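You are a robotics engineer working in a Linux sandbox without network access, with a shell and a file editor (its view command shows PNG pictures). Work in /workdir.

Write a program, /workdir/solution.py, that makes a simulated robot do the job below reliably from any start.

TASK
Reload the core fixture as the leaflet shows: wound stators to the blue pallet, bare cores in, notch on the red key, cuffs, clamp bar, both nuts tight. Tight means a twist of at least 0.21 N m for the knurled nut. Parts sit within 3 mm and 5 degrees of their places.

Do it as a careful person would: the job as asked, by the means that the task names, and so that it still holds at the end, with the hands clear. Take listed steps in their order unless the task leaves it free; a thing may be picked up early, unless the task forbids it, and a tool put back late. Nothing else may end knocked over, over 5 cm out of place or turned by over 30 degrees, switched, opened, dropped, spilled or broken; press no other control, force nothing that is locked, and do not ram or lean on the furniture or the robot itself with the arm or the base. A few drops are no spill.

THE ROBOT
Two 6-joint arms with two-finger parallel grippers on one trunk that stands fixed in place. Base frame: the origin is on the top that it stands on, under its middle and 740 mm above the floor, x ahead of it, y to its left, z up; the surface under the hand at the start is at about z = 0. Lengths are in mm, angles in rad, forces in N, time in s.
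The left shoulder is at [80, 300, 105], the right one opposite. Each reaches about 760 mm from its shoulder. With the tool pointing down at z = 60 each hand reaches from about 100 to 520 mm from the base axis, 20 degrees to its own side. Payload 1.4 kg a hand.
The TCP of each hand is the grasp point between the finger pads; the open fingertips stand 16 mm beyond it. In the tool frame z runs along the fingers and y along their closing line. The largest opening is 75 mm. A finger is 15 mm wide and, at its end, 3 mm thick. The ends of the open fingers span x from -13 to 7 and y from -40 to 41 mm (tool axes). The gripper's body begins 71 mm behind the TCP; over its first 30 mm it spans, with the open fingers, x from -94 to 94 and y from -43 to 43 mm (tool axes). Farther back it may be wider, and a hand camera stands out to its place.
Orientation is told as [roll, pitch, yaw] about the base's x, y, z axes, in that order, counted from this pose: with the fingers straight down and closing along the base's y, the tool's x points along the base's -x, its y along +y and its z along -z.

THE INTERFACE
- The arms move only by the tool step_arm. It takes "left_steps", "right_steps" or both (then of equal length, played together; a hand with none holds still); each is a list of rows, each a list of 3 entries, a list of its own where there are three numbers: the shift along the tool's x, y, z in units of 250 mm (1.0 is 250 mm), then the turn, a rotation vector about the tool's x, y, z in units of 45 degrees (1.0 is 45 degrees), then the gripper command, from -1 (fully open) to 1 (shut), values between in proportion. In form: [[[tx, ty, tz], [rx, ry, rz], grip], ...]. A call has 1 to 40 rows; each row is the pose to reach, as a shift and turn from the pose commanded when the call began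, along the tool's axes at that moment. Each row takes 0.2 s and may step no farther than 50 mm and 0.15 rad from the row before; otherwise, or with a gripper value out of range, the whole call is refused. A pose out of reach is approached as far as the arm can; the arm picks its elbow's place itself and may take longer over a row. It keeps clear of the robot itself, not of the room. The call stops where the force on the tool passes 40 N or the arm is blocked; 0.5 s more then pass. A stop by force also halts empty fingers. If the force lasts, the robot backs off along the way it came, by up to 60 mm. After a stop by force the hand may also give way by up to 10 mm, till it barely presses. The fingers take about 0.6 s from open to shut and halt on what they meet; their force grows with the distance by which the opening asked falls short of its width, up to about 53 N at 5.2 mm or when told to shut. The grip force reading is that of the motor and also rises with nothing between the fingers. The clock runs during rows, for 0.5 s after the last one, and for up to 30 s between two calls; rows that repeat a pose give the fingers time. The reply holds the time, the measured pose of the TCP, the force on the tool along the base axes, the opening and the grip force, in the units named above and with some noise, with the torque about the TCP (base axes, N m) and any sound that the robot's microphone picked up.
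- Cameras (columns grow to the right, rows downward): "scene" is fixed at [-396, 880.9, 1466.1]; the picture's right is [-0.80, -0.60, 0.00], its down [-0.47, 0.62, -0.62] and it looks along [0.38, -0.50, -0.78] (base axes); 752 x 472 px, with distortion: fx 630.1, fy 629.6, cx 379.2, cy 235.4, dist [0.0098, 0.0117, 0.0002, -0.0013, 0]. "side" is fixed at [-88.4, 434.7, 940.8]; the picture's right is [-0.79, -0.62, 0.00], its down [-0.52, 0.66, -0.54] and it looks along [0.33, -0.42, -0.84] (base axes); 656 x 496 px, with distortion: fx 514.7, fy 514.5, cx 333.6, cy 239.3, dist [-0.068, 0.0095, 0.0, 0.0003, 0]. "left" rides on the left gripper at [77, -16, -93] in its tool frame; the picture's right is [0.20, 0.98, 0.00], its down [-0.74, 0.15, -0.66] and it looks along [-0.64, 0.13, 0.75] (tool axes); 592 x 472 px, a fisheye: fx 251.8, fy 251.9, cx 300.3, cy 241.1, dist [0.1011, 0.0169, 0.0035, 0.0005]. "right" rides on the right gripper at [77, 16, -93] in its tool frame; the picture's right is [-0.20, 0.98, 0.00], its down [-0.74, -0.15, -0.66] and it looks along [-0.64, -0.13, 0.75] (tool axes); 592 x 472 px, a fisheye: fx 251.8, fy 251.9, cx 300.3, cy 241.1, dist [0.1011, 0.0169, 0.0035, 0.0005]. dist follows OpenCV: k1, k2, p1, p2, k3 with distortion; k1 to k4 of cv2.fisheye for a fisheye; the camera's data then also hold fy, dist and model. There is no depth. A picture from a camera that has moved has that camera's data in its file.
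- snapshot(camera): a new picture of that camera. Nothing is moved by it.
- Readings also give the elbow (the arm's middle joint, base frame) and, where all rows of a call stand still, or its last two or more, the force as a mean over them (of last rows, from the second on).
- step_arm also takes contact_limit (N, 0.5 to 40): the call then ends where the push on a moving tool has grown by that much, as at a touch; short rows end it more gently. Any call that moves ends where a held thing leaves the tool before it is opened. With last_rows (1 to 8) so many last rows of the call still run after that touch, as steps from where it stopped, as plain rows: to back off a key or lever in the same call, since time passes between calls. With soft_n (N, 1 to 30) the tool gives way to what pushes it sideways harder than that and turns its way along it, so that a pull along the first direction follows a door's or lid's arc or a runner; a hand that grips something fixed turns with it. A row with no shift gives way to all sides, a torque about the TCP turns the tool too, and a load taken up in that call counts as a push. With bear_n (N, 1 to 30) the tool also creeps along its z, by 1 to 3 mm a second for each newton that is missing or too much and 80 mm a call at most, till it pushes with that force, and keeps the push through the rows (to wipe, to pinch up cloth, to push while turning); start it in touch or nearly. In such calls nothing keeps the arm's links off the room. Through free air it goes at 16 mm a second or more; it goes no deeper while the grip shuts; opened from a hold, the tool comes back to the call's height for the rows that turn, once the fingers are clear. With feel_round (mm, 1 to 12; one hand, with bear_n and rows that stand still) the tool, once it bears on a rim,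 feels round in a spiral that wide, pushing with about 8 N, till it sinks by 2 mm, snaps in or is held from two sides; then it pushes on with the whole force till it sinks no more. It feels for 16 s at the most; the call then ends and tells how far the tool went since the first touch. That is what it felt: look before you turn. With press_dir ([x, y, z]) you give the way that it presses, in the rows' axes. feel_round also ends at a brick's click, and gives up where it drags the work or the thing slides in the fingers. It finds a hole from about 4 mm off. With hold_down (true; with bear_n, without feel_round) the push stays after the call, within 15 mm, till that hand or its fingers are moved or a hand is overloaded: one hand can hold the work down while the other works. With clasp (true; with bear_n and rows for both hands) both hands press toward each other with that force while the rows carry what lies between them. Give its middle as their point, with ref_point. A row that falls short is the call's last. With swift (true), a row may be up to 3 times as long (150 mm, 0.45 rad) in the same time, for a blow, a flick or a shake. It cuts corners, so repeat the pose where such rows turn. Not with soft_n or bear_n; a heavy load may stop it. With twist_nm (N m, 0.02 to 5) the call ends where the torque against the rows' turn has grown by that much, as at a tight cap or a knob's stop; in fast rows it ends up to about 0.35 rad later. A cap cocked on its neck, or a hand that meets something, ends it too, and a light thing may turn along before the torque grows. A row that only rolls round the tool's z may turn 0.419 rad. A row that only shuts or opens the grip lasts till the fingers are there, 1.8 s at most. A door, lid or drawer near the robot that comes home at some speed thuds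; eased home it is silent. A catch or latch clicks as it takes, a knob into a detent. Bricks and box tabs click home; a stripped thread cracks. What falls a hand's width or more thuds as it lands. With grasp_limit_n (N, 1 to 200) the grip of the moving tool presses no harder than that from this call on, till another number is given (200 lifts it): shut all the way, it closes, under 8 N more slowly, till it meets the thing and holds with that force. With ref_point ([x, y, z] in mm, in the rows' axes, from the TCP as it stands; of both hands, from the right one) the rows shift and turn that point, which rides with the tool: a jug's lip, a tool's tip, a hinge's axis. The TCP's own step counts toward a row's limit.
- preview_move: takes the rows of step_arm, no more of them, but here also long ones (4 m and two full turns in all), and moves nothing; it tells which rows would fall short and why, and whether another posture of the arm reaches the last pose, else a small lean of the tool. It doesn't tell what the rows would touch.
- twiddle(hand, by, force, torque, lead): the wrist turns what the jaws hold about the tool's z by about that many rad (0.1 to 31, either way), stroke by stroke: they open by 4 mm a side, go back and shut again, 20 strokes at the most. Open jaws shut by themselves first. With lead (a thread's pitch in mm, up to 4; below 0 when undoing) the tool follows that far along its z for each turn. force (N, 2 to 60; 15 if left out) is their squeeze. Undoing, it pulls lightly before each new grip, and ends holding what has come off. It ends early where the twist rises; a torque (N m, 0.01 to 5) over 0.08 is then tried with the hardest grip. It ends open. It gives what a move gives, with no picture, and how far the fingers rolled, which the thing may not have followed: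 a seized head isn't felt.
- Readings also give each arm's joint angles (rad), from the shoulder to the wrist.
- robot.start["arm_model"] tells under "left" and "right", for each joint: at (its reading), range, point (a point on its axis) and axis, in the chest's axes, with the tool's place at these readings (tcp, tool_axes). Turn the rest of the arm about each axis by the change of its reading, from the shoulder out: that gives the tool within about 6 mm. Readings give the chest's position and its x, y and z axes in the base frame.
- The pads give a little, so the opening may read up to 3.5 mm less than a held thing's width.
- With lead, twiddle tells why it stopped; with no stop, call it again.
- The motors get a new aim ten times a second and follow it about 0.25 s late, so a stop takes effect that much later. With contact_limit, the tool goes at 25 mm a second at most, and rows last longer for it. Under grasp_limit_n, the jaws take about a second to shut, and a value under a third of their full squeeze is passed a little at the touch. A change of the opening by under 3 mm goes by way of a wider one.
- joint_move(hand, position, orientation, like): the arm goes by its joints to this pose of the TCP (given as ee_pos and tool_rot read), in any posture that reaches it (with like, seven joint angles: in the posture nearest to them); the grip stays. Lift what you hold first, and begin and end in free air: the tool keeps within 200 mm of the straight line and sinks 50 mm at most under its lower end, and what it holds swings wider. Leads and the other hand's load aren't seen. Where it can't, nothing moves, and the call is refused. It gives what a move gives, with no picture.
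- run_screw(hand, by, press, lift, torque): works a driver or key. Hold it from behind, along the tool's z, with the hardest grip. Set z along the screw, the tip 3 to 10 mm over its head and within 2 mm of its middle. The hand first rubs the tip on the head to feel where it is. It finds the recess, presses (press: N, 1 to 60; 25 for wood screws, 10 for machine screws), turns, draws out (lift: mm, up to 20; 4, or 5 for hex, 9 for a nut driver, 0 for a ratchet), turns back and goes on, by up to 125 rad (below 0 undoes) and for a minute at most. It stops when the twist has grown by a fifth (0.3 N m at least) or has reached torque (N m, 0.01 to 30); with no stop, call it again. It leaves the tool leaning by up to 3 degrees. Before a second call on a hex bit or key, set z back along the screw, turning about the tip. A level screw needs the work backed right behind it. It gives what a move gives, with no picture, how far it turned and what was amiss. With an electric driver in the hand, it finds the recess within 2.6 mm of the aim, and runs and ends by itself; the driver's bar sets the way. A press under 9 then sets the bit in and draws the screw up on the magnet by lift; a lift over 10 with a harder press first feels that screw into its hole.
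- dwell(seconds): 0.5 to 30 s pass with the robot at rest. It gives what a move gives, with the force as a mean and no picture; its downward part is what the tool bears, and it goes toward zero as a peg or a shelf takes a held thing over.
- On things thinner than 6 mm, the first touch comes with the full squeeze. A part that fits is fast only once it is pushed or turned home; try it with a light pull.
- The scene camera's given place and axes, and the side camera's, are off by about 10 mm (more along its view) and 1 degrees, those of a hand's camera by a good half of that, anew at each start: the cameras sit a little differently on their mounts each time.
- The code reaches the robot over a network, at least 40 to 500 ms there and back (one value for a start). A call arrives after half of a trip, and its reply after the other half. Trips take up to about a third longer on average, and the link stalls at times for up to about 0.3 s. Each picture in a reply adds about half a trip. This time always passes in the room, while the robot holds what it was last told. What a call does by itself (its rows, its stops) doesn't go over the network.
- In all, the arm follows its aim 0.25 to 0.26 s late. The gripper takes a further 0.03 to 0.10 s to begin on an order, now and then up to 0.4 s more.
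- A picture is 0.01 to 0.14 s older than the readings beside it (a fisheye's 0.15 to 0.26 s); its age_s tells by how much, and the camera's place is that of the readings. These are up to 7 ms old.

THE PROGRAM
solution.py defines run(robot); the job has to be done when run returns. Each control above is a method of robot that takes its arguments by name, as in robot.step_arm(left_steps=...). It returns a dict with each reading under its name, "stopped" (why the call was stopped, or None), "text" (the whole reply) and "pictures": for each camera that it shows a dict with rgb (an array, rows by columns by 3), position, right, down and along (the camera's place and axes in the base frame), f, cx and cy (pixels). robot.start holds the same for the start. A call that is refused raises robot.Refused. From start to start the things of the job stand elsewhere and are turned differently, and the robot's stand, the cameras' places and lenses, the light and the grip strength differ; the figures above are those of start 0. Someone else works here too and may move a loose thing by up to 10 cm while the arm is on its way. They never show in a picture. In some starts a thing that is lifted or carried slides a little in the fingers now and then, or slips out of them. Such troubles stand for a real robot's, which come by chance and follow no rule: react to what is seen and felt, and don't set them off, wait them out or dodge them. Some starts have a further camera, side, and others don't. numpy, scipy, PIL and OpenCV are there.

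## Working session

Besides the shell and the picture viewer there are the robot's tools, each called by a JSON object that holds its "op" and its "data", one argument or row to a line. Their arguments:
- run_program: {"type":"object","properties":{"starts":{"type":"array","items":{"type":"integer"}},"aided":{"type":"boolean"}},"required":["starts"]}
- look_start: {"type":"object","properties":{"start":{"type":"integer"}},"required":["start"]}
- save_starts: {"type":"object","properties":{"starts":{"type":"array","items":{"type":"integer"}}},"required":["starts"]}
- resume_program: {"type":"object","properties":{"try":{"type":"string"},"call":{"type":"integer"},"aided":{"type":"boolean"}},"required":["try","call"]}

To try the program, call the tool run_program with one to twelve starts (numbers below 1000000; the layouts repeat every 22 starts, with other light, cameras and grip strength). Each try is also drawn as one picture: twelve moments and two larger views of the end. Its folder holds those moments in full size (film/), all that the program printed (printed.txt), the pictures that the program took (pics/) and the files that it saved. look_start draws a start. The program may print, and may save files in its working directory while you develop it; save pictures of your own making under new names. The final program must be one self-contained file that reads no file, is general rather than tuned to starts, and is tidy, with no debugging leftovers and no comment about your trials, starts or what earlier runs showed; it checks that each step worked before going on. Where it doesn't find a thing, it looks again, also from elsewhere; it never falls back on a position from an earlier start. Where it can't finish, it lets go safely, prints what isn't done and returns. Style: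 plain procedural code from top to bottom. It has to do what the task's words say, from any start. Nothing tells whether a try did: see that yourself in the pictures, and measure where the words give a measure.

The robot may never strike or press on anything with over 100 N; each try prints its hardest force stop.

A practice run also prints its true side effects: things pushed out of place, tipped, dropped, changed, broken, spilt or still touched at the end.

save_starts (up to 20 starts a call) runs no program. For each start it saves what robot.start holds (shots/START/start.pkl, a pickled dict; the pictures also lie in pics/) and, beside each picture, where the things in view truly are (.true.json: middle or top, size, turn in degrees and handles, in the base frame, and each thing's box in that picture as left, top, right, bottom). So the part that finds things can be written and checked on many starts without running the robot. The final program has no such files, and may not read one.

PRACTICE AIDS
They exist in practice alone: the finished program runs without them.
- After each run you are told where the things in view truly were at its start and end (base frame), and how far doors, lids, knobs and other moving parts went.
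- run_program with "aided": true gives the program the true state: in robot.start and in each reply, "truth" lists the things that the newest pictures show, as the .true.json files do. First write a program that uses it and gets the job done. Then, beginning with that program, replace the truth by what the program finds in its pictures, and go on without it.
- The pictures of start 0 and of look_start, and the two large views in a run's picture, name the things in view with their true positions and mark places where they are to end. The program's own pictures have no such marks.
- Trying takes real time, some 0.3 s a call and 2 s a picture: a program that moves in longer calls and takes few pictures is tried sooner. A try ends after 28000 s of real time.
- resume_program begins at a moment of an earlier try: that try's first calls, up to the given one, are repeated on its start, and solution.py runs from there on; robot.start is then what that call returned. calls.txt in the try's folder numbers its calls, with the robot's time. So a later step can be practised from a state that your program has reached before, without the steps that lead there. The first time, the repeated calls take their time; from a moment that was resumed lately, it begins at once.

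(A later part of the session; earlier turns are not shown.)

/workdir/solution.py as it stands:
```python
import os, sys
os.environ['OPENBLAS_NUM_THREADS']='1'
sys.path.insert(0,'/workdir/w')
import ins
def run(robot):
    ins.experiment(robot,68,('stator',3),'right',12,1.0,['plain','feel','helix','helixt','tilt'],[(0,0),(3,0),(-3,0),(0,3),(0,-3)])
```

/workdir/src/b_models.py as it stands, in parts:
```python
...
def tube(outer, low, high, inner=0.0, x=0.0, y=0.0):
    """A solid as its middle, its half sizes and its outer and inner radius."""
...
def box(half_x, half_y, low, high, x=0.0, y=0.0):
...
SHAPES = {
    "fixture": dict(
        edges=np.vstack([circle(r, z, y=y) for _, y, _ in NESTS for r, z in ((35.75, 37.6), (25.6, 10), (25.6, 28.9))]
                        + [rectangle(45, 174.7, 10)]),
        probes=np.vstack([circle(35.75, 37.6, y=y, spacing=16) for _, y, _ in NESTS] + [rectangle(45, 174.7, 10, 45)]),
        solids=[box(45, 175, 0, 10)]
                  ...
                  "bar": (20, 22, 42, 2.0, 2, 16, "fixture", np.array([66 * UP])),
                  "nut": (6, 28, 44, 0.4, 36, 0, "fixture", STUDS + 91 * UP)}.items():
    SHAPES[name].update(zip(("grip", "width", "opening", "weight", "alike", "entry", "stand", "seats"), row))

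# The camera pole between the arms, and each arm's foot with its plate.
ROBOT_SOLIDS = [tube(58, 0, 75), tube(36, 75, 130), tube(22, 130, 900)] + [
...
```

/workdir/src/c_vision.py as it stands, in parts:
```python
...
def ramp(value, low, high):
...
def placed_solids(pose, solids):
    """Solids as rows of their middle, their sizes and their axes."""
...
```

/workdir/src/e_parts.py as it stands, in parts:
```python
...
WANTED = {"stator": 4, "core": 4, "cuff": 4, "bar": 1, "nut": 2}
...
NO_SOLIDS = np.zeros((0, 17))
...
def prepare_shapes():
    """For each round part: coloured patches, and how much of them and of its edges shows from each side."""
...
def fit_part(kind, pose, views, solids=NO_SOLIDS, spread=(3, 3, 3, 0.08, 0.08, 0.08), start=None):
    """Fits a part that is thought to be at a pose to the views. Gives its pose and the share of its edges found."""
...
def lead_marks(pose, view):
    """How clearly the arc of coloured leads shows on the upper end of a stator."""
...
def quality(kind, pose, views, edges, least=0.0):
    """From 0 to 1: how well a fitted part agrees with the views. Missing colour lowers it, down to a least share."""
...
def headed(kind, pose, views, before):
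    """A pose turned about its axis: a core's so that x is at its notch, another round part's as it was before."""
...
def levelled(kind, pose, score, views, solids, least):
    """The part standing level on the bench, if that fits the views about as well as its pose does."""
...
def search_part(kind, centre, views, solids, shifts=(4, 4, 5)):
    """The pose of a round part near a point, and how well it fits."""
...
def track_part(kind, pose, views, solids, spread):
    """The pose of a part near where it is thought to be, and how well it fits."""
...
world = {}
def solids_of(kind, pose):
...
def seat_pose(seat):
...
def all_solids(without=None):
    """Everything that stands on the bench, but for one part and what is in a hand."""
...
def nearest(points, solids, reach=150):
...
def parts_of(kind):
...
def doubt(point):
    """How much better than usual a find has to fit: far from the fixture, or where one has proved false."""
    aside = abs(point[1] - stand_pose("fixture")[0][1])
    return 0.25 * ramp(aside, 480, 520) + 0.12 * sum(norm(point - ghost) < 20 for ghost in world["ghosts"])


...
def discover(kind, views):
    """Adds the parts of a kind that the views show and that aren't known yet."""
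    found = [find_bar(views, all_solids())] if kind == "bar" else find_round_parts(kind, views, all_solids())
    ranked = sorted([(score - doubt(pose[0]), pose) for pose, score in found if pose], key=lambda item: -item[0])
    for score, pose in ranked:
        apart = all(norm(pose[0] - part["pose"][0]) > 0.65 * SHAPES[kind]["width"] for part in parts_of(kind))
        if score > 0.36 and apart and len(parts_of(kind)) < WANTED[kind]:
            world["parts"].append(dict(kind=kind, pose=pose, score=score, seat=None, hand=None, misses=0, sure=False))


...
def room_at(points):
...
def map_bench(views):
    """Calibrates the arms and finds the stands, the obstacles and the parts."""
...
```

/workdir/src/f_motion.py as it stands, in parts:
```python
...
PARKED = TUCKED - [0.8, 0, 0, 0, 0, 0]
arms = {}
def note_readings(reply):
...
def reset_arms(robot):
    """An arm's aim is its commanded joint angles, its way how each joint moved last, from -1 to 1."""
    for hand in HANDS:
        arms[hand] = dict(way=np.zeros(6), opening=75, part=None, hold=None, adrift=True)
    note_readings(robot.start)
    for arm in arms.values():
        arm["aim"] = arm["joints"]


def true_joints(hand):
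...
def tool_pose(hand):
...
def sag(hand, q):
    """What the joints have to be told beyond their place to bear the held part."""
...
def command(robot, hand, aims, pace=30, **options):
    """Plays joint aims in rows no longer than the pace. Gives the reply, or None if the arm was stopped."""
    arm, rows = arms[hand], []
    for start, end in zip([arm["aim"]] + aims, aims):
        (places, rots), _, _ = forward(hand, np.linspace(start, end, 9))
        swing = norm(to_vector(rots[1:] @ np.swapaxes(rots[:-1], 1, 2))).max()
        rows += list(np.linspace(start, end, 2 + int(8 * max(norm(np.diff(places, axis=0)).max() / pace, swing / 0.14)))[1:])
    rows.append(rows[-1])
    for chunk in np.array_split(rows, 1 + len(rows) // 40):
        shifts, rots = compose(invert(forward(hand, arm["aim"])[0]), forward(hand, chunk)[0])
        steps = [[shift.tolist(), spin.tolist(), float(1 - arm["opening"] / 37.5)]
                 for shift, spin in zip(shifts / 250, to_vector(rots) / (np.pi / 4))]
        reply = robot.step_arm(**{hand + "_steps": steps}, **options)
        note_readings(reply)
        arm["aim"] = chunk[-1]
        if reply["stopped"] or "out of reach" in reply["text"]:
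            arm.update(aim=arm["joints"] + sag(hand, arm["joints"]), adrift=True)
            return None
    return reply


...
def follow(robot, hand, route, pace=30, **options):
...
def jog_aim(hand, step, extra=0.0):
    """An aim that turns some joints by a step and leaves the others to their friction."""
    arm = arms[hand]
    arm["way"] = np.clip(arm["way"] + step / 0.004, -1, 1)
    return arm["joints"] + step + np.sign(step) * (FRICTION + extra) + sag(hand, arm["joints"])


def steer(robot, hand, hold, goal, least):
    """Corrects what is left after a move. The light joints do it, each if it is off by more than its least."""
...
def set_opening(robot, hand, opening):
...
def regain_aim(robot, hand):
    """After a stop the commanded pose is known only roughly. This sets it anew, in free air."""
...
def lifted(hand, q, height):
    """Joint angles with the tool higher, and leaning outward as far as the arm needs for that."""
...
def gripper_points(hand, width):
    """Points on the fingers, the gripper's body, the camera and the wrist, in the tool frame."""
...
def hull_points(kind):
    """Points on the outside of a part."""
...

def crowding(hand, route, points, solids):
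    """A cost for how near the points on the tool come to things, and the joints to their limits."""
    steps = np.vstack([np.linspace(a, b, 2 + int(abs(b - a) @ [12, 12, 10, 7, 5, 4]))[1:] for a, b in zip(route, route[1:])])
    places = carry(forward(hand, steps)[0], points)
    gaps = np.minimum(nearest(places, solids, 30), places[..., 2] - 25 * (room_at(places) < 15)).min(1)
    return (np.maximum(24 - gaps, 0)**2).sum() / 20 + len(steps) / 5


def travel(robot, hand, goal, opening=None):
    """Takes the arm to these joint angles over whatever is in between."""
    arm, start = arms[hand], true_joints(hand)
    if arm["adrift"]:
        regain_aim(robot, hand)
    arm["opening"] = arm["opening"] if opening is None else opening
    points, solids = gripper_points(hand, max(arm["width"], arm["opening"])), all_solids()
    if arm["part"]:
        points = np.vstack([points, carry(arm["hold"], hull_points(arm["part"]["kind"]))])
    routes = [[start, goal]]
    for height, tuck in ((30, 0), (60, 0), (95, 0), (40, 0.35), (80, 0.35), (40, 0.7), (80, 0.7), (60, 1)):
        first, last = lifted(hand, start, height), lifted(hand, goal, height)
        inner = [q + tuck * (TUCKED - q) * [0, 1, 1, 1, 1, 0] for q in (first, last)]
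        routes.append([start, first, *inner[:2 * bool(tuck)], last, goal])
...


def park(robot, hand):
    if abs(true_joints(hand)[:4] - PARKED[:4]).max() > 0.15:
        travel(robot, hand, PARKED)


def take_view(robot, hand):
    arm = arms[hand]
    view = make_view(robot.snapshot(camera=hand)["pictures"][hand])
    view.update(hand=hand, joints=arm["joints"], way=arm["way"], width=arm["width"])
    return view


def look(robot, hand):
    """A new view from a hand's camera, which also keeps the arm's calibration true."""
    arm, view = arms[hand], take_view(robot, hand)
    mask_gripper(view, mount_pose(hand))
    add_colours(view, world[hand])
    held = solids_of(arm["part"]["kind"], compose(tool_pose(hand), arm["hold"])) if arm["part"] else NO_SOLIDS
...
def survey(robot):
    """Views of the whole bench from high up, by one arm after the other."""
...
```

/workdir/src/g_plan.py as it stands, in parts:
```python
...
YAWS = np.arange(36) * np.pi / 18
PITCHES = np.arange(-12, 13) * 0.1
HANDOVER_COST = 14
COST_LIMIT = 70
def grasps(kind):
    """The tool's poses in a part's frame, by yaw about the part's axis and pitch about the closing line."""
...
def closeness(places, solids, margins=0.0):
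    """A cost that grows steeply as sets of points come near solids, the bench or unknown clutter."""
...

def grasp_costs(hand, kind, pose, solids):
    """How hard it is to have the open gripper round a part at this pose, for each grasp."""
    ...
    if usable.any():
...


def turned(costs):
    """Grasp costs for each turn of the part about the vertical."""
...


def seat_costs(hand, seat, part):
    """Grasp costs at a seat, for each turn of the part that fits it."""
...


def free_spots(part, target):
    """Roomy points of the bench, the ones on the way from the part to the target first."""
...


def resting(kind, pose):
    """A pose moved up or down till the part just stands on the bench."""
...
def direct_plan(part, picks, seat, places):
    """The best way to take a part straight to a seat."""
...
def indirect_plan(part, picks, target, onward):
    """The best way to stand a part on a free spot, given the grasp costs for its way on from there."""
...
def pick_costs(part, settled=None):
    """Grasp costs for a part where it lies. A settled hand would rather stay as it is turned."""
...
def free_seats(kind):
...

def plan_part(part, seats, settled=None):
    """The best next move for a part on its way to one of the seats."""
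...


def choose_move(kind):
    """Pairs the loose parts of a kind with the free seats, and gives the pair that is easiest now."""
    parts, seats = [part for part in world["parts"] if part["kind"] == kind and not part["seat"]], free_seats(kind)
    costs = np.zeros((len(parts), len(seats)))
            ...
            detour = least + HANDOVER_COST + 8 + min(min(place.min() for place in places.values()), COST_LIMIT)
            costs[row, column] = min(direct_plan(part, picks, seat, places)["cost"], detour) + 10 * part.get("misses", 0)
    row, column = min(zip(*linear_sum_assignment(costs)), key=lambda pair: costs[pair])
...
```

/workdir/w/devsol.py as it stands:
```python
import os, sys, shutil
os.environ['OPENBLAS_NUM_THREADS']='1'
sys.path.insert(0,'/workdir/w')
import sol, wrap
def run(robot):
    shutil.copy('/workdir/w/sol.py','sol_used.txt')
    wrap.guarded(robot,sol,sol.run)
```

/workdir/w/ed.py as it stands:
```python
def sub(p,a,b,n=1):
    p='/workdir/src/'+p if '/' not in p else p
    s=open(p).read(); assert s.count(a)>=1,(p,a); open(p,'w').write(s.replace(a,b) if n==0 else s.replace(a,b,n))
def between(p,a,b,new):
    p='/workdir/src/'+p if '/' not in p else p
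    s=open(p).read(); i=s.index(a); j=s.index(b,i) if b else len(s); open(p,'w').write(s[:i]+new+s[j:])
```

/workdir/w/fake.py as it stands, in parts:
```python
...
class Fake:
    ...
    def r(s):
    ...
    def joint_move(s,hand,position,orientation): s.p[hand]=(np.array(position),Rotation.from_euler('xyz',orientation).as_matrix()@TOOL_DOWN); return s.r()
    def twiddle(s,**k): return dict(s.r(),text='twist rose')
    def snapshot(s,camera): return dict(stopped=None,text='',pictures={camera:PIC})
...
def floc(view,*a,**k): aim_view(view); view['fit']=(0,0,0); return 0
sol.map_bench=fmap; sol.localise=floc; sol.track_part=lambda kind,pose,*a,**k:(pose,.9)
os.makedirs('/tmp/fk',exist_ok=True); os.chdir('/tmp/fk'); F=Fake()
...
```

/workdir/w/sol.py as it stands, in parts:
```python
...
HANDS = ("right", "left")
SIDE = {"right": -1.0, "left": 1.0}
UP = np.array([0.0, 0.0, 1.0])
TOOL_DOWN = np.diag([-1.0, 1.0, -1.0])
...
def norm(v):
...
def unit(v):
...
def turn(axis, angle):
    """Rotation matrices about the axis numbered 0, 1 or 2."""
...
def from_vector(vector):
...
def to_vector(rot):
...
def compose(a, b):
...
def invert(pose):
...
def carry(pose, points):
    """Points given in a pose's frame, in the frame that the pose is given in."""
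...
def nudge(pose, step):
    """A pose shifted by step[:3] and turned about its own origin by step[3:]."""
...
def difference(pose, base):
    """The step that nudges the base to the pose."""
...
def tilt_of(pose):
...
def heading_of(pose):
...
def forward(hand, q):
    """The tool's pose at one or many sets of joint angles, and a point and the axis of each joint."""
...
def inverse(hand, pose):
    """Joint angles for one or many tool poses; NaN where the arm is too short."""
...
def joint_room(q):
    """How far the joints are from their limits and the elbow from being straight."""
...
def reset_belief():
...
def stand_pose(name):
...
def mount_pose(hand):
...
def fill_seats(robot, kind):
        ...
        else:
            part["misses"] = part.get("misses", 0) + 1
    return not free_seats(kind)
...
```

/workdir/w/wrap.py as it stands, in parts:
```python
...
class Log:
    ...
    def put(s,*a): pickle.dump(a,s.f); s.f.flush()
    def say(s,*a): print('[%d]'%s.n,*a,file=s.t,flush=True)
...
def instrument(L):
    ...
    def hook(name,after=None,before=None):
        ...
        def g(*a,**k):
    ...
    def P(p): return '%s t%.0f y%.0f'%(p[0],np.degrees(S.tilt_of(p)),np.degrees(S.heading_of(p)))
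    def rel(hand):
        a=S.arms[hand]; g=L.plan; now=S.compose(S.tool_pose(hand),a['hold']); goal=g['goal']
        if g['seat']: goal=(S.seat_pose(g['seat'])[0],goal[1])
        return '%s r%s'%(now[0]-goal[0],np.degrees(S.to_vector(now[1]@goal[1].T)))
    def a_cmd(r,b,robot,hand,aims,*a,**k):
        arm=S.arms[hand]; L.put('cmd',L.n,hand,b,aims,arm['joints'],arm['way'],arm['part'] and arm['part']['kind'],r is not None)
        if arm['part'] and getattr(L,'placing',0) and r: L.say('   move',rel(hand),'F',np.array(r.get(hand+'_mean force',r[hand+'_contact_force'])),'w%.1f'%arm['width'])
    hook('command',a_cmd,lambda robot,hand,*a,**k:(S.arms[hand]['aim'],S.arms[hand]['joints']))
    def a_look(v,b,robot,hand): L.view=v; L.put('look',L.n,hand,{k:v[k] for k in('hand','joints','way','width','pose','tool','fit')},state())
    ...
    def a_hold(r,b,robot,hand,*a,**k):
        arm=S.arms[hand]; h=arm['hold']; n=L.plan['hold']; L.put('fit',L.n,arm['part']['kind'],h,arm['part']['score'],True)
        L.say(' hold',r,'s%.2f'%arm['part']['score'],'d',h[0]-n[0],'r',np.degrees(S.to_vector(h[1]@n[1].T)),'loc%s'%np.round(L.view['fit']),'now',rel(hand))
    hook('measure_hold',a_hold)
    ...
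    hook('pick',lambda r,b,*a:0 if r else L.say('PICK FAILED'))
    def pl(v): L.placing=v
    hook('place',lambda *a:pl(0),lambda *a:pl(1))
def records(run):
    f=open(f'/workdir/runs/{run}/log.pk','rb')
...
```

```bash
cd /workdir/w; python - <<'E'
from ed import *
sub('e_parts.py',"0.25 * ramp(aside, 480, 520)","0.35 * ramp(aside, 480, 520)")
sub('e_parts.py',"if score > 0.36 and apart","if score > 0.3 and apart")
p='f_motion.py'
sub(p,"part=None, hold=None, adrift=True)","part=None, hold=None, adrift=True, blocked=[])")
sub(p,'''            arm.update(aim=arm["joints"] + sag(hand, arm["joints"]), adrift=True)
''','''            arm.update(aim=arm["joints"], adrift=True, blocked=arm["blocked"] + [aims[-1]])
''')
between(p,"def crowding(","def travel(",'''def body_room(hand, q, places):
    """How far the points on the tool stay from where the robot stops them short of its own body."""
    y = 300 * SIDE[hand]
    body = placed_solids((np.zeros(3), np.eye(3)), [tube(45, 0, 900), tube(58, 54, 150, x=60, y=y), tube(90, 0, 400, x=60, y=-y),
                                                    box(44, 112, 0, 54, 53, y), box(44, 112, 0, 54, 53, -y)])
    shoulder, elbow = np.moveaxis(forward(hand, q)[1][..., 1:3, None, :], -3, 0)
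    along, offset = unit(elbow - shoulder), places - shoulder
    upper_arm = norm(offset - np.clip((offset * along).sum(-1), 0, 264)[..., None] * along) - 30
    return np.minimum(upper_arm, nearest(places, body, 20)).min(-1)


def crowding(hand, route, points, solids):
    """A cost for the length of a route and for how near the points on the tool come to things."""
    steps = np.vstack([np.linspace(a, b, 2 + int(abs(b - a) @ [12, 12, 10, 7, 5, 4]))[1:] for a, b in zip(route, route[1:])])
    places = carry(forward(hand, steps)[0], points)
    gaps = np.minimum(nearest(places, solids, 30), places[..., 2] - 25 * (room_at(places) < 15)).min(1)
    return (np.maximum(24 - np.minimum(gaps, body_room(hand, steps, places) + 12), 0)**2).sum() / 20 + len(steps) / 5


''')
sub(p,'''    arm, start = arms[hand], true_joints(hand)
    if arm["adrift"]:
        regain_aim(robot, hand)
    arm["opening"] = arm["opening"] if opening is None else opening
''','''    arm = arms[hand]
    if arm["adrift"]:
        regain_aim(robot, hand)
    start, arm["opening"] = true_joints(hand), arm["opening"] if opening is None else opening
''')
between(p,"def park(","def take_view(",'''def park(robot, hand):
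    if abs(true_joints(hand)[:4] - PARKED[:4]).max() > 0.15:
        travel(robot, hand, PARKED)


def take_turn(robot, hand, goal, opening):
    """Has the other arm make way, then takes this one to the joint angles."""
    park(robot, HANDS[1 - HANDS.index(hand)])
    return travel(robot, hand, goal, opening)


def rise(robot, hand, height):
    q = true_joints(hand)
    return follow(robot, hand, [lifted(hand, q, share * height) for share in (0.3, 0.6, 1)], 12)


''')
p='g_plan.py'
between(p,"def grasp_costs(","def turned(",'''def tool_costs(hand, tools, opening, solids, spare=0):
    """How hard it is to have the open gripper at each of these poses, with some room to spare."""
    points, q = gripper_points(hand, opening), inverse(hand, tools)
    margins, room = spare + 7 * ramp(-points[:, 2], 0, 60), joint_room(q)
    floor = (carry(tools, points)[..., 2] - margins).min(-1)
    costs, usable = np.full(room.shape, np.inf), (room > 0.05) & (floor > 0)
    if usable.any():
        places = carry((tools[0][usable], tools[1][usable]), points)
        costs[usable] = (closeness(places, solids, margins) + 40 * ramp(-body_room(hand, q[usable], places), -6, 3)
                         + sum(20 * np.exp(-(norm(q[usable] - failed) / 0.35)**2) for failed in arms[hand]["blocked"]))
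    return costs + np.exp(np.minimum(4 - floor, 30) / 2.5) + 3 * ramp(-room, -0.3, -0.05)**2 + 4 * (1 + tools[1][..., 2, 2])


def grasp_costs(hand, kind, pose, solids):
    return tool_costs(hand, compose(pose, grasps(kind)), SHAPES[kind]["opening"], solids)


def viewpoint(target, sight, distance):
    """A hand and its joint angles for a clear look at a point from about a direction, and how far off that is."""
    random, solids, options = np.random.default_rng(0), all_solids(), []
    yaw, pitch, roll, stretch = random.uniform(-1, 1, (4, 1500))
    rot = turn(2, np.pi * yaw) @ turn(1, pitch) @ turn(0, 0.6 * roll) @ TOOL_DOWN
    for hand in HANDS:
        eye, axes = mount_pose(hand)
        ray = rot @ axes @ unit(np.array([0, -0.3, 1]))
        tools = target - distance * (1 + 0.2 * stretch[:, None]) * ray - rot @ eye, rot
        q, off = inverse(hand, tools), np.arccos(np.clip(-ray @ sight, -1, 1))
        costs = tool_costs(hand, tools, 75, solids, 20) + 30 * off**2 + 2 * norm(np.nan_to_num(q) - true_joints(hand))
        options.append((costs.min(), hand, q[costs.argmin()], off[costs.argmin()]))
    cost, *best = min(options, key=lambda option: option[0])
    return best if cost < COST_LIMIT else None


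''')
between(p,"def seat_costs(","def free_spots(",'''def loose_parts(kind=None):
    return [part for part in world["parts"] if not part["seat"] and kind in (None, part["kind"])]


def gap_between(part, kind, pose):
    return nearest(carry(part["pose"], hull_points(part["kind"])), solids_of(kind, pose)).min()


def seat_costs(hand, seat, part):
    """Grasp costs at a seat, for each turn of the part that fits it."""
    kind, pose = seat[0], seat_pose(seat)
    blocked = any(gap_between(other, kind, pose) < 0 for other in loose_parts() if other is not part)
    costs = turned(grasp_costs(hand, kind, pose, all_solids(part))) + 6 * PITCHES**2 + 99 * blocked
    costs[np.arange(36) % (36 // SHAPES[kind]["alike"]) > 0] = np.inf
    costs[..., (abs(PITCHES) > 0.01) & (kind == "nut")] = np.inf
    return costs


''')
between(p,"def plan_part(","def choose_move(",'''def plan_part(part, seat, settled=None):
    """The best next move for a part on its way to a seat, or with no seat out of the way."""
    picks = pick_costs(part, settled)
    if not seat:
        return indirect_plan(part, picks, part["pose"][0], None)
    places = {hand: seat_costs(hand, seat, part) for hand in HANDS}
    best = direct_plan(part, picks, seat, places)
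    if best["cost"] > HANDOVER_COST + 8 + min(costs.min() for costs in picks.values()):
        onward = {hand: places[hand].min(0) for hand in HANDS}
        best = min(best, indirect_plan(part, picks, seat_pose(seat)[0], onward), key=lambda plan: plan["cost"])
    return best


def easiest_goal(hand, poses):
    """Of many poses for the held part, the one that the hand reaches best, or None."""
    arm = arms[hand]
    costs = tool_costs(hand, compose(poses, invert(arm["hold"])), SHAPES[arm["part"]["kind"]]["opening"], all_solids())
    costs = costs + 40 * tilt_of(poses)**2 + 2 * norm(to_vector(poses[1] @ compose(tool_pose(hand), arm["hold"])[1].T))
    return (poses[0][costs.argmin()], poses[1][costs.argmin()]) if costs.min() < COST_LIMIT else None


def spare_goal(hand):
    """A pose on a free spot in which the hand can set down the part that it holds, or None."""
    part, pose = arms[hand]["part"], compose(tool_pose(hand), arms[hand]["hold"])
    level = turn(2, -heading_of(pose)) @ tool_pose(hand)[1][:, 1]
    rots = [turn(2, yaw) @ from_vector(lean * level) for yaw in YAWS[::2] for lean in (0, -0.2, 0.2, -0.4, 0.4)]
    poses = [resting(part["kind"], (spot, rot)) for spot in free_spots(dict(part, pose=pose), pose[0]) for rot in rots]
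    return easiest_goal(hand, [np.array(column) for column in zip(*poses)]) if poses else None


''')
sub(p,'''    parts, seats = [part for part in world["parts"] if part["kind"] == kind and not part["seat"]], free_seats(kind)''','''    parts, seats = loose_parts(kind), free_seats(kind)''')
sub(p,'part.get("misses", 0)','part["misses"]')
E
cat > ../src/h_task.py <<'E'
# ---------------------------------------------------------------- looking for parts

def forget(part):
    world["parts"] = [other for other in world["parts"] if other is not part]


def look_at(robot, target, sight, distance, leeway=1.0):
    """A view of a point from about a direction, or None if no hand gets within the leeway of that."""
    choice = viewpoint(target, unit(sight), distance)
    if not choice or choice[2] > leeway:
        return None
    take_turn(robot, choice[0], choice[1], 75)
    return look(robot, choice[0])


def search(robot, kind, targets, sight=UP):
    """Looks at one point of the bench after the other till one more part of a kind is found."""
    known = len(parts_of(kind))
    for target in targets:
        if view := look_at(robot, target * [1, 1, 0], sight, 270):
            discover(kind, [view])
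        if len(parts_of(kind)) > known:
            return True
    return False


def search_bench(robot, kind):
    """Searches the whole bench from above, then from either side."""
    middle = stand_pose("fixture")[0] * [0, 1, 0]
    rows = [middle + [x, y, 0] for y in (-380, -130, 130, 380) for x in (190, 430)]
    return any(search(robot, kind, rows[::order], np.array(sight))
               for order, sight in ((1, [0, 0, 1]), (-1, [-0.2, 0.5, 1]), (1, [-0.2, -0.5, 1])))


def search_near(robot, part, view=None):
    """Gives a part up as not being where it was thought, and looks for it round there."""
    forget(part)
    known = len(parts_of(part["kind"]))
    if view:
        discover(part["kind"], [view])
    if len(parts_of(part["kind"])) == known:
        search(robot, part["kind"], part["pose"][0] + [[0, 0, 0], [40, 80, 0], [-40, -80, 0]])


def find_again(part, view):
    """Updates a part's pose from a close view. False if the part isn't there."""
    kind, solids, before = part["kind"], all_solids(part), part["pose"]
    spread = (4, 4, 2, 0.015, 0.015, 0.04) if kind == "bar" else (5, 5, 2.5, 0.1, 0.1, 0.1)
    before = before[0] + max(0, -carry(before, hull_points(kind))[:, 2].min()) * UP, before[1]
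    pose, score = track_part(kind, before, [view], solids, spread)
    if kind != "bar":
        pose, score = levelled(kind, pose, score, [view], solids, 0.6)
        if score < 0.6 and (wider := search_part(kind, before[0], [view], solids, (8, 8, 6)))[1] > score + 0.05:
            pose, score = wider
        if kind == "stator" and pose[1][:, 2] @ before[1][:, 2] < 0 and tilt_of(pose) > 0.8:
            pose = pose[0], pose[1] @ turn(0, np.pi)
        pose = headed(kind, pose, [view], before)
    part.update(pose=pose if score > 0.3 else part["pose"], score=score)
    return score > 0.3


def find_top(robot, part):
    """Looks at the ends of a stator that lies on its side, and takes the one with the leads as its top."""
    marks = {}
    for sign in (1, -1):
        sight = unit(unit(sign * part["pose"][1][:, 2] * [1, 1, 0]) + 0.8 * UP)
        view = look_at(robot, part["pose"][0], sight, 180, 0.4)
        if view and find_again(part, view):
            marks[sign] = lead_marks((part["pose"][0], part["pose"][1] * [1, sign, sign]), view)
            if marks[sign] > 0.35:
                break
    if marks.get(-1, 0.2) > marks.get(1, 0.2):
        part["pose"] = part["pose"][0], part["pose"][1] @ turn(0, np.pi)
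    part["sure"] = True


# ---------------------------------------------------------------- picking

HOVER = 50
GRIP_LEAST = np.array([9, 0.008, 9, 0.008, 0.012, 0.06])
SEAT_LEAST = np.array([9, 9, 9, 0.005, 0.006, 0.02])


def joints_for(hand, pose, hold):
    return inverse(hand, compose(pose, invert(hold)))


def held_pose(hand):
    return compose(tool_pose(hand), arms[hand]["hold"])


def holding(hand):
    return abs(arms[hand]["width"] + 1 - SHAPES[arms[hand]["part"]["kind"]]["width"]) < 5


def approach(robot, part, seat):
    """Brings a hand over a part and looks at it from there. Gives the plan for it, or None."""
    settled = None
    for _ in range(5):
        if part["kind"] == "stator" and tilt_of(part["pose"]) > 1.1 and not part["sure"]:
            find_top(robot, part)
            settled = None
        plan = plan_part(part, seat, settled)
        if plan["cost"] > COST_LIMIT:
            return None
        hand = plan["hand"]
        hover = lifted(hand, joints_for(hand, part["pose"], plan["hold"]), HOVER)
        if hand == settled and abs(hover - true_joints(hand)) @ [350, 350, 300, 100, 70, 50] < 50:
            return plan
        settled = hand if take_turn(robot, hand, hover, SHAPES[part["kind"]]["opening"]) else None
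        if settled and not find_again(part, view := look(robot, hand)):
            search_near(robot, part, view)
            return None
    return None


def let_go(robot, hand, pose):
    """Opens the fingers and lifts them clear of a part, which is then thought to be at a pose."""
    arm, part = arms[hand], arms[hand]["part"]
    part.update(hand=None, pose=pose)
    arm["part"] = None
    set_opening(robot, hand, SHAPES[part["kind"]]["opening"])
    rise(robot, hand, HOVER)


def pick(robot, plan):
    """Grips a part from the hover and lifts it. False if it isn't in the hand then."""
    hand, part, hold = plan["hand"], plan["part"], plan["hold"]
    q = joints_for(hand, part["pose"], hold)
    if not (follow(robot, hand, [lifted(hand, q, HOVER - 8)])
            and follow(robot, hand, [lifted(hand, q, height) for height in (28, 14, 0)], 10)
            and norm(compose(tool_pose(hand), hold)[0] - part["pose"][0]) < 10
            and steer(robot, hand, hold, part["pose"], GRIP_LEAST)):
        rise(robot, hand, HOVER)
        return False
    set_opening(robot, hand, 0)
    part["hand"] = hand
    arms[hand].update(part=part, hold=hold)
    if not (holding(hand) and rise(robot, hand, 40) and holding(hand)):
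        let_go(robot, hand, part["pose"])
        return False
    return True


# ---------------------------------------------------------------- placing

def measure_hold(robot, hand):
    """Looks at the held part and at what is under it, and updates how the part sits in the hand."""
    arm, view = arms[hand], look(robot, hand)
    kind, inside = arm["part"]["kind"], dict(view, pose=mount_pose(hand), clear=view["lit"])
    before = arm["hold"][0] * [1, 0, 1], arm["hold"][1]
    hold, score = track_part(kind, before, [inside], NO_SOLIDS, (3, 1, 3, 0.02, 0.07, 0.05))
    if score < 0.5:
        wider = track_part(kind, before, [inside], NO_SOLIDS, (7, 1, 7, 0.04, 0.25, 0.12))
        hold, score = wider if wider[1] > score + 0.04 else (hold, score)
    arm["part"]["score"] = score
    if score > 0.25:
        arm["hold"] = hold


def bring(robot, hand, goal, height):
    """Carries the held part to a height over a goal and measures it there. False if it doesn't get there."""
    for _ in range(3):
        before = arms[hand]["hold"]
        q = joints_for(hand, goal, before)
        if joint_room(q) < 0 or not travel(robot, hand, lifted(hand, q, height)) or not holding(hand):
            return False
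        measure_hold(robot, hand)
        if norm(difference(arms[hand]["hold"], before) * [1, 1, 1, 50, 50, 50]) < 8:
            break
    return joint_room(joints_for(hand, goal, arms[hand]["hold"])) > 0


def wobble(robot, hand, goal, bearing):
    """Lowers the held part into its seat, circling and leaning, so that its low edge finds the way in."""
    hold, shape = arms[hand]["hold"], SHAPES[arms[hand]["part"]["kind"]]
    heights = np.r_[np.linspace(5, -5, 32) + shape["entry"], np.linspace(shape["entry"] - 5, shape["depth"], 9)[1:]]
    angles, share = np.arange(40) * np.pi / 4, np.clip(np.linspace(39 / 8, 0, 40), 0, 1)[:, None]
    lean = np.tile(shape["lean"] * np.array([np.sin(bearing), -np.cos(bearing)]), (40, 1))
    steps = share * np.c_[shape["circle"] * np.cos(angles), shape["circle"] * np.sin(angles), 0 * angles,
                          lean, shape["swing"] * np.sin(0.7 * angles)]
    route = joints_for(hand, nudge(goal, steps + heights[:, None] * np.eye(6)[2]), hold)
    return (joint_room(route).min() > -0.05 and follow(robot, hand, [lifted(hand, route[0], 6), route[0]], 8)
            and follow(robot, hand, list(route)))


def is_seated(part, seat, view):
    """Whether a view shows a part in its seat. If not, its pose is set to what the view shows."""
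    kind, goal = part["kind"], part["pose"]
    pose, edges = fit_part(kind, goal, [view], all_solids(part), (1, 1, 1, 0.015, 0.015, 0.015))
    score = quality(kind, pose, [view], edges, 0.6)
    find_again(part, view)
    off = difference(part["pose"], goal)
    near = norm(off[:3]) < 4.5 and norm(off[3:5]) < 0.1
    twist = difference(headed(kind, pose, [view], goal), goal)[5]
    part["check"] = (score, part["score"], off, twist)
    return score > 0.25 and (near or score > part["score"] - 0.05) and abs(twist) < 0.12


def tighten(robot, hand):
    """Runs the held nut down its stud till it is tight. Leaves the fingers open."""
    arm = arms[hand]
    for by in (6, 31, 31):
        reply = robot.twiddle(hand=hand, by=by, force=15, torque=0.4, lead=1.25)
        note_readings(reply)
        arm.update(aim=arm["joints"], adrift=True)
        if reply["stopped"]:
            break
    return True


def insert(robot, plan):
    """Tries to get the held part down into its seat. Gives the seated pose, or None."""
    hand, seat, kind = plan["hand"], plan["seat"], plan["part"]["kind"]
    spin = compose(invert(seat_pose(seat)), plan["goal"])
    for attempt in range(4):
        if bring(robot, hand, compose(seat_pose(seat), spin), SHAPES[kind]["entry"] + 24):
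            goal = compose(seat_pose(seat), spin)
            if wobble(robot, hand, goal, heading_of(seat_pose(seat)) + (0, 1.6, -1.6, 0)[attempt]):
                if kind == "nut" or held_pose(hand)[0][2] < goal[0][2] + 3:
                    return goal
            rise(robot, hand, SHAPES[kind]["entry"] + 15)
        elif holding(hand):
            rots = turn(2, YAWS[::36 // SHAPES[kind]["alike"]])
            goal = easiest_goal(hand, compose(seat_pose(seat), (np.zeros((len(rots), 3)), rots)))
            if not goal:
                break
            spin = compose(invert(seat_pose(seat)), goal)
        if not holding(hand):
            break
    return None


def set_down(robot, hand, goal):
    """Stands the held part on the bench, at the goal or else on another free spot."""
    arm, part = arms[hand], arms[hand]["part"]
    for _ in range(3):
        goal = goal or spare_goal(hand)
        if goal and bring(robot, hand, goal, 30) or not holding(hand):
            break
        goal = None
    if not holding(hand):
        return False
    goal = goal or resting(part["kind"], (held_pose(hand)[0] * [1, 1, 0], held_pose(hand)[1]))
    q = np.nan_to_num(joints_for(hand, nudge(goal, -3 * np.eye(6)[2]), arm["hold"]) - true_joints(hand)) + true_joints(hand)
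    follow(robot, hand, [lifted(hand, q, 12), q], 6)
    let_go(robot, hand, (np.r_[goal[0][:2], SHAPES[part["kind"]]["rest"]], turn(2, heading_of(goal))))
    return True


def deliver(robot, plan):
    """Takes the held part to its seat and checks it there, or else stands it on the bench."""
    hand, part, seat = plan["hand"], plan["part"], plan["seat"]
    if seat and (goal := insert(robot, plan)):
        done = part["kind"] != "nut" or tighten(robot, hand)
        let_go(robot, hand, goal)
        view = look(robot, hand)
        part["pose"] = seat_pose(seat)[0], goal[1]
        part["seat"] = seat if is_seated(part, seat, view) and done else None
    elif not (holding(hand) and set_down(robot, hand, None if seat else plan["goal"])):
        let_go(robot, hand, held_pose(hand))
        search_near(robot, part)


# ---------------------------------------------------------------- the job

def move_part(robot, part, seat):
    plan = approach(robot, part, seat)
    if plan and pick(robot, plan):
        deliver(robot, plan)
        return True
    return False


def make_room(robot, part, seat):
    """Moves aside the loose part that crowds another part or its seat the most."""
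    others = [(min(gap_between(other, part["kind"], pose) for pose in (part["pose"], seat_pose(seat))), other)
              for other in loose_parts() if other is not part and other["kind"] != "bar"]
    gap, other = min(others, key=lambda item: item[0], default=(99, None))
    return gap < 25 and move_part(robot, other, None)


def fill_seats(robot, kind):
    """Puts all parts of a kind in their seats. False if that fails."""
    for _ in range(3 * WANTED[kind] + 6):
        if not free_seats(kind) or not (loose_parts(kind) or search_bench(robot, kind)):
            break
        part, seat = choose_move(kind)
        if not move_part(robot, part, seat) and any(other is part for other in world["parts"]):
            part["misses"] += 1
            if part["misses"] == 2:
                make_room(robot, part, seat)
            if part["misses"] == 4:
                world["ghosts"].append(part["pose"][0])
                search_near(robot, part)
    return not free_seats(kind)


def run(robot):
    prepare_shapes()
    reset_belief()
    reset_arms(robot)
    if not map_bench(survey(robot)):
        print("Not done: the fixture or the pallet was not found.")
        return
    for kind in WANTED:
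        if not fill_seats(robot, kind):
            print("Not done:", kind)
    for hand in HANDS:
        park(robot, hand)
E
python - <<'E'
from ed import *
sub('b_models.py','STUDS + 91 * UP','STUDS + 83 * UP')
sub('b_models.py','(6, 28, 44, 0.4, 36, 0,','(6, 28, 44, 0.4, 36, 8,')
sub('b_models.py','''# The camera pole''','''# How each kind is worked into its seat: the radius of the circles, the lean, the swing about the vertical,
# and the height over its seat that it is told to reach.
for name, row in {"stator": (7, 0.08, 0, -3), "core": (7, 0.08, 0.06, -3), "cuff": (7, 0.1, 0, -3),
                  "bar": (6, 0, 0.025, -3), "nut": (4, 0, 0, 3)}.items():
    SHAPES[name].update(zip(("circle", "lean", "swing", "depth"), row))

# The camera pole''')
p='/workdir/w/wrap.py'
between(p,"    def rel(hand):","    def a_cmd",'''    def rel(hand):
        a=S.arms[hand]; g=L.plan; now=S.compose(S.tool_pose(hand),a['hold']); goal=g['goal']
        if g['seat']: goal=(S.seat_pose(g['seat'])[0],goal[1])
        return '%s r%s'%(now[0]-goal[0],np.degrees(S.to_vector(now[1]@goal[1].T)).round().astype(int))
''')
between(p,"        if arm['part'] and getattr(L,'placing',0)","    hook('command'","        L.reply=r\n")
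sub(p,"' hold',r,","' hold',")
between(p,"    def pl(v)","def records",'''    def a_wob(r,b,robot,hand,*a): L.say('  wobble',bool(r),rel(hand),'F',L.reply and np.array(L.reply[hand+'_contact_force']),'w%.1f'%S.arms[hand]['width'])
    hook('wobble',a_wob)
    def a_seat(r,b,part,*a): c=part['check']; L.say('SEATED' if r else 'NOT SEATED',part['kind'],'tight %.2f free %.2f'%c[:2],c[2][:3],np.degrees(c[2][3:]),'tw%.1f'%np.degrees(c[3]))
    hook('is_seated',a_seat)
    def a_disc(r,b,kind,views):
        if len(views)==1:
            new=S.parts_of(kind)[b:]; L.say(' discover',kind,['%s s%.2f'%(P(p['pose']),p['score']) for p in new])
            for p in new: L.put('fit',L.n,kind,p['pose'],p['score'],False)
    hook('discover',a_disc,lambda kind,views:len(S.parts_of(kind)))
    hook('lead_marks',lambda r,*a:L.say(' leads %.2f'%r))
    for name in ('search_near','search_bench','make_room','set_down','spare_goal'): hook(name,None,lambda *a,name=name:L.say(name.upper()))
    hook('bring',lambda r,*a:r or L.say('BRING FAILED'))
    hook('tighten',lambda r,b,robot,hand:L.say(' tighten',r,rel(hand)))
''')
sub('/workdir/w/fake.py',"def twiddle(s,**k): return dict(s.r(),text='twist rose')","def twiddle(s,**k): return dict(s.r(),text='twist rose',stopped='twist')")
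sub('/workdir/w/fake.py',"sol.map_bench=fmap;","sol.fit_part=lambda kind,pose,*a,**k:(pose,.9); sol.headed=lambda k,p,*a:p; sol.levelled=lambda k,p,s,*a:(p,s); sol.quality=lambda *a:.9; sol.map_bench=fmap;")
E
python build.py; time python fake.py 112; cut -c1-170 /tmp/fk/trace.txt | tail -42
```

```text
2322 rows
[221]  find True s0.90 d [0. 0. 0.] r [0. 0. 0.] t0 loc[0 0 0]
[221] plan cuff [ 558.7 -311.     9.8] t0 y137 right c0 seat ('cuff', 0) th0.1 
[223]  shut at [-0.  0. -0.]
[224]  width 50.5
[227]  hold s0.90 d [0. 0. 0.] r [0. 0. 0.] loc[0 0 0] now [-0.1 -0.  30. ] r[0 0 0]
[230]   wobble True [-0.1 -0.  -3. ] r[0 0 0] F [0 0 0] w50.5
[233]  find True s0.90 d [0. 0. 0.] r [0. 0. 0.] t0 loc[0 0 0]
[233] SEATED cuff tight 0.90 free 0.90 [0. 0. 0.] [0. 0. 0.] tw0.0
[233] plan bar [417.  -79.9   0.4] t0 y-1 right c1 seat ('bar', 0) th0.0 
[235]  find True s0.90 d [0. 0. 0.] r [0. 0. 0.] t0 loc[0 0 0]
[235] plan bar [417.  -79.9   0.4] t0 y-1 right c-4 seat ('bar', 0) th0.0 
[237]  shut at [ 0.  0. -0.]
[238]  width 20.5
[241]  hold s0.90 d [0. 0. 0.] r [0. 0. 0.] loc[0 0 0] now [-0.6 -0.5 39.9] r[0 0 0]
[244]   wobble True [-0.6 -0.4 -3.1] r[0 0 0] F [0 0 0] w20.5
[247]  find True s0.90 d [0. 0. 0.] r [0. 0. 0.] t0 loc[0 0 0]
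[247] SEATED bar tight 0.90 free 0.90 [0. 0. 0.] [0. 0. 0.] tw0.0
[247] plan nut [ 443.8 -458.     9.9] t28 y104 right c6 seat ('nut', 1) th0.0 
[249]  find True s0.90 d [0.  0.  1.8] r [0. 0. 0.] t28 loc[0 0 0]
[249] plan nut [ 443.8 -458.    11.7] t28 y104 right c0 seat ('nut', 1) th0.0 
[251]  shut at [ 0. -0.  0.]
[252]  width 26.5
[255]  hold s0.90 d [0. 0. 0.] r [0. 0. 0.] loc[0 0 0] now [-0.1 -0.1 32. ] r[0 0 0]
[258]   wobble True [-0.1 -0.2  2.9] r[0 0 0] F [0 0 0] w26.5
[259] STOPPED twiddle twist
[259] twiddle twist rose
[259]  tighten True [-0.1 -0.2  2.9] r[0 0 0]
[262]  find True s0.90 d [0. 0. 0.] r [0. 0. 0.] t0 loc[0 0 0]
[262] SEATED nut tight 0.90 free 0.90 [0. 0. 0.] [0. 0. 0.] tw0.0
[262] plan nut [ 113.  -206.4    9. ] t0 y-158 right c7 seat ('nut', 0) th0.0 
[265]  find True s0.90 d [0. 0. 0.] r [0. 0. 0.] t0 loc[0 0 0]
[265] plan nut [ 113.  -206.4    9. ] t0 y-158 right c2 seat ('nut', 0) th0.0 
[267]  shut at [ 0. -0. -0.]
[268]  width 26.5
[271]  hold s0.90 d [0. 0. 0.] r [0. 0. 0.] loc[0 0 0] now [-0.1 -0.1 32. ] r[0 0 0]
[274]   wobble True [-0.1 -0.1  3. ] r[0 0 0] F [0 0 0] w26.5
[275] STOPPED twiddle twist
[275] twiddle twist rose
[275]  tighten True [-0.1 -0.1  3. ] r[0 0 0]
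[278]  find True s0.90 d [0. 0. 0.] r [0. 0. 0.] t0 loc[0 0 0]
[278] SEATED nut tight 0.90 free 0.90 [0. 0. 0.] [0. 0. 0.] tw0.0
[280] end 52s real 69s cpu
real	0m53.671s
user	1m8.374s
sys	0m0.620s
```

```bash
cd /workdir; cp w/devsol.py solution.py
```

```text
(no output)
```

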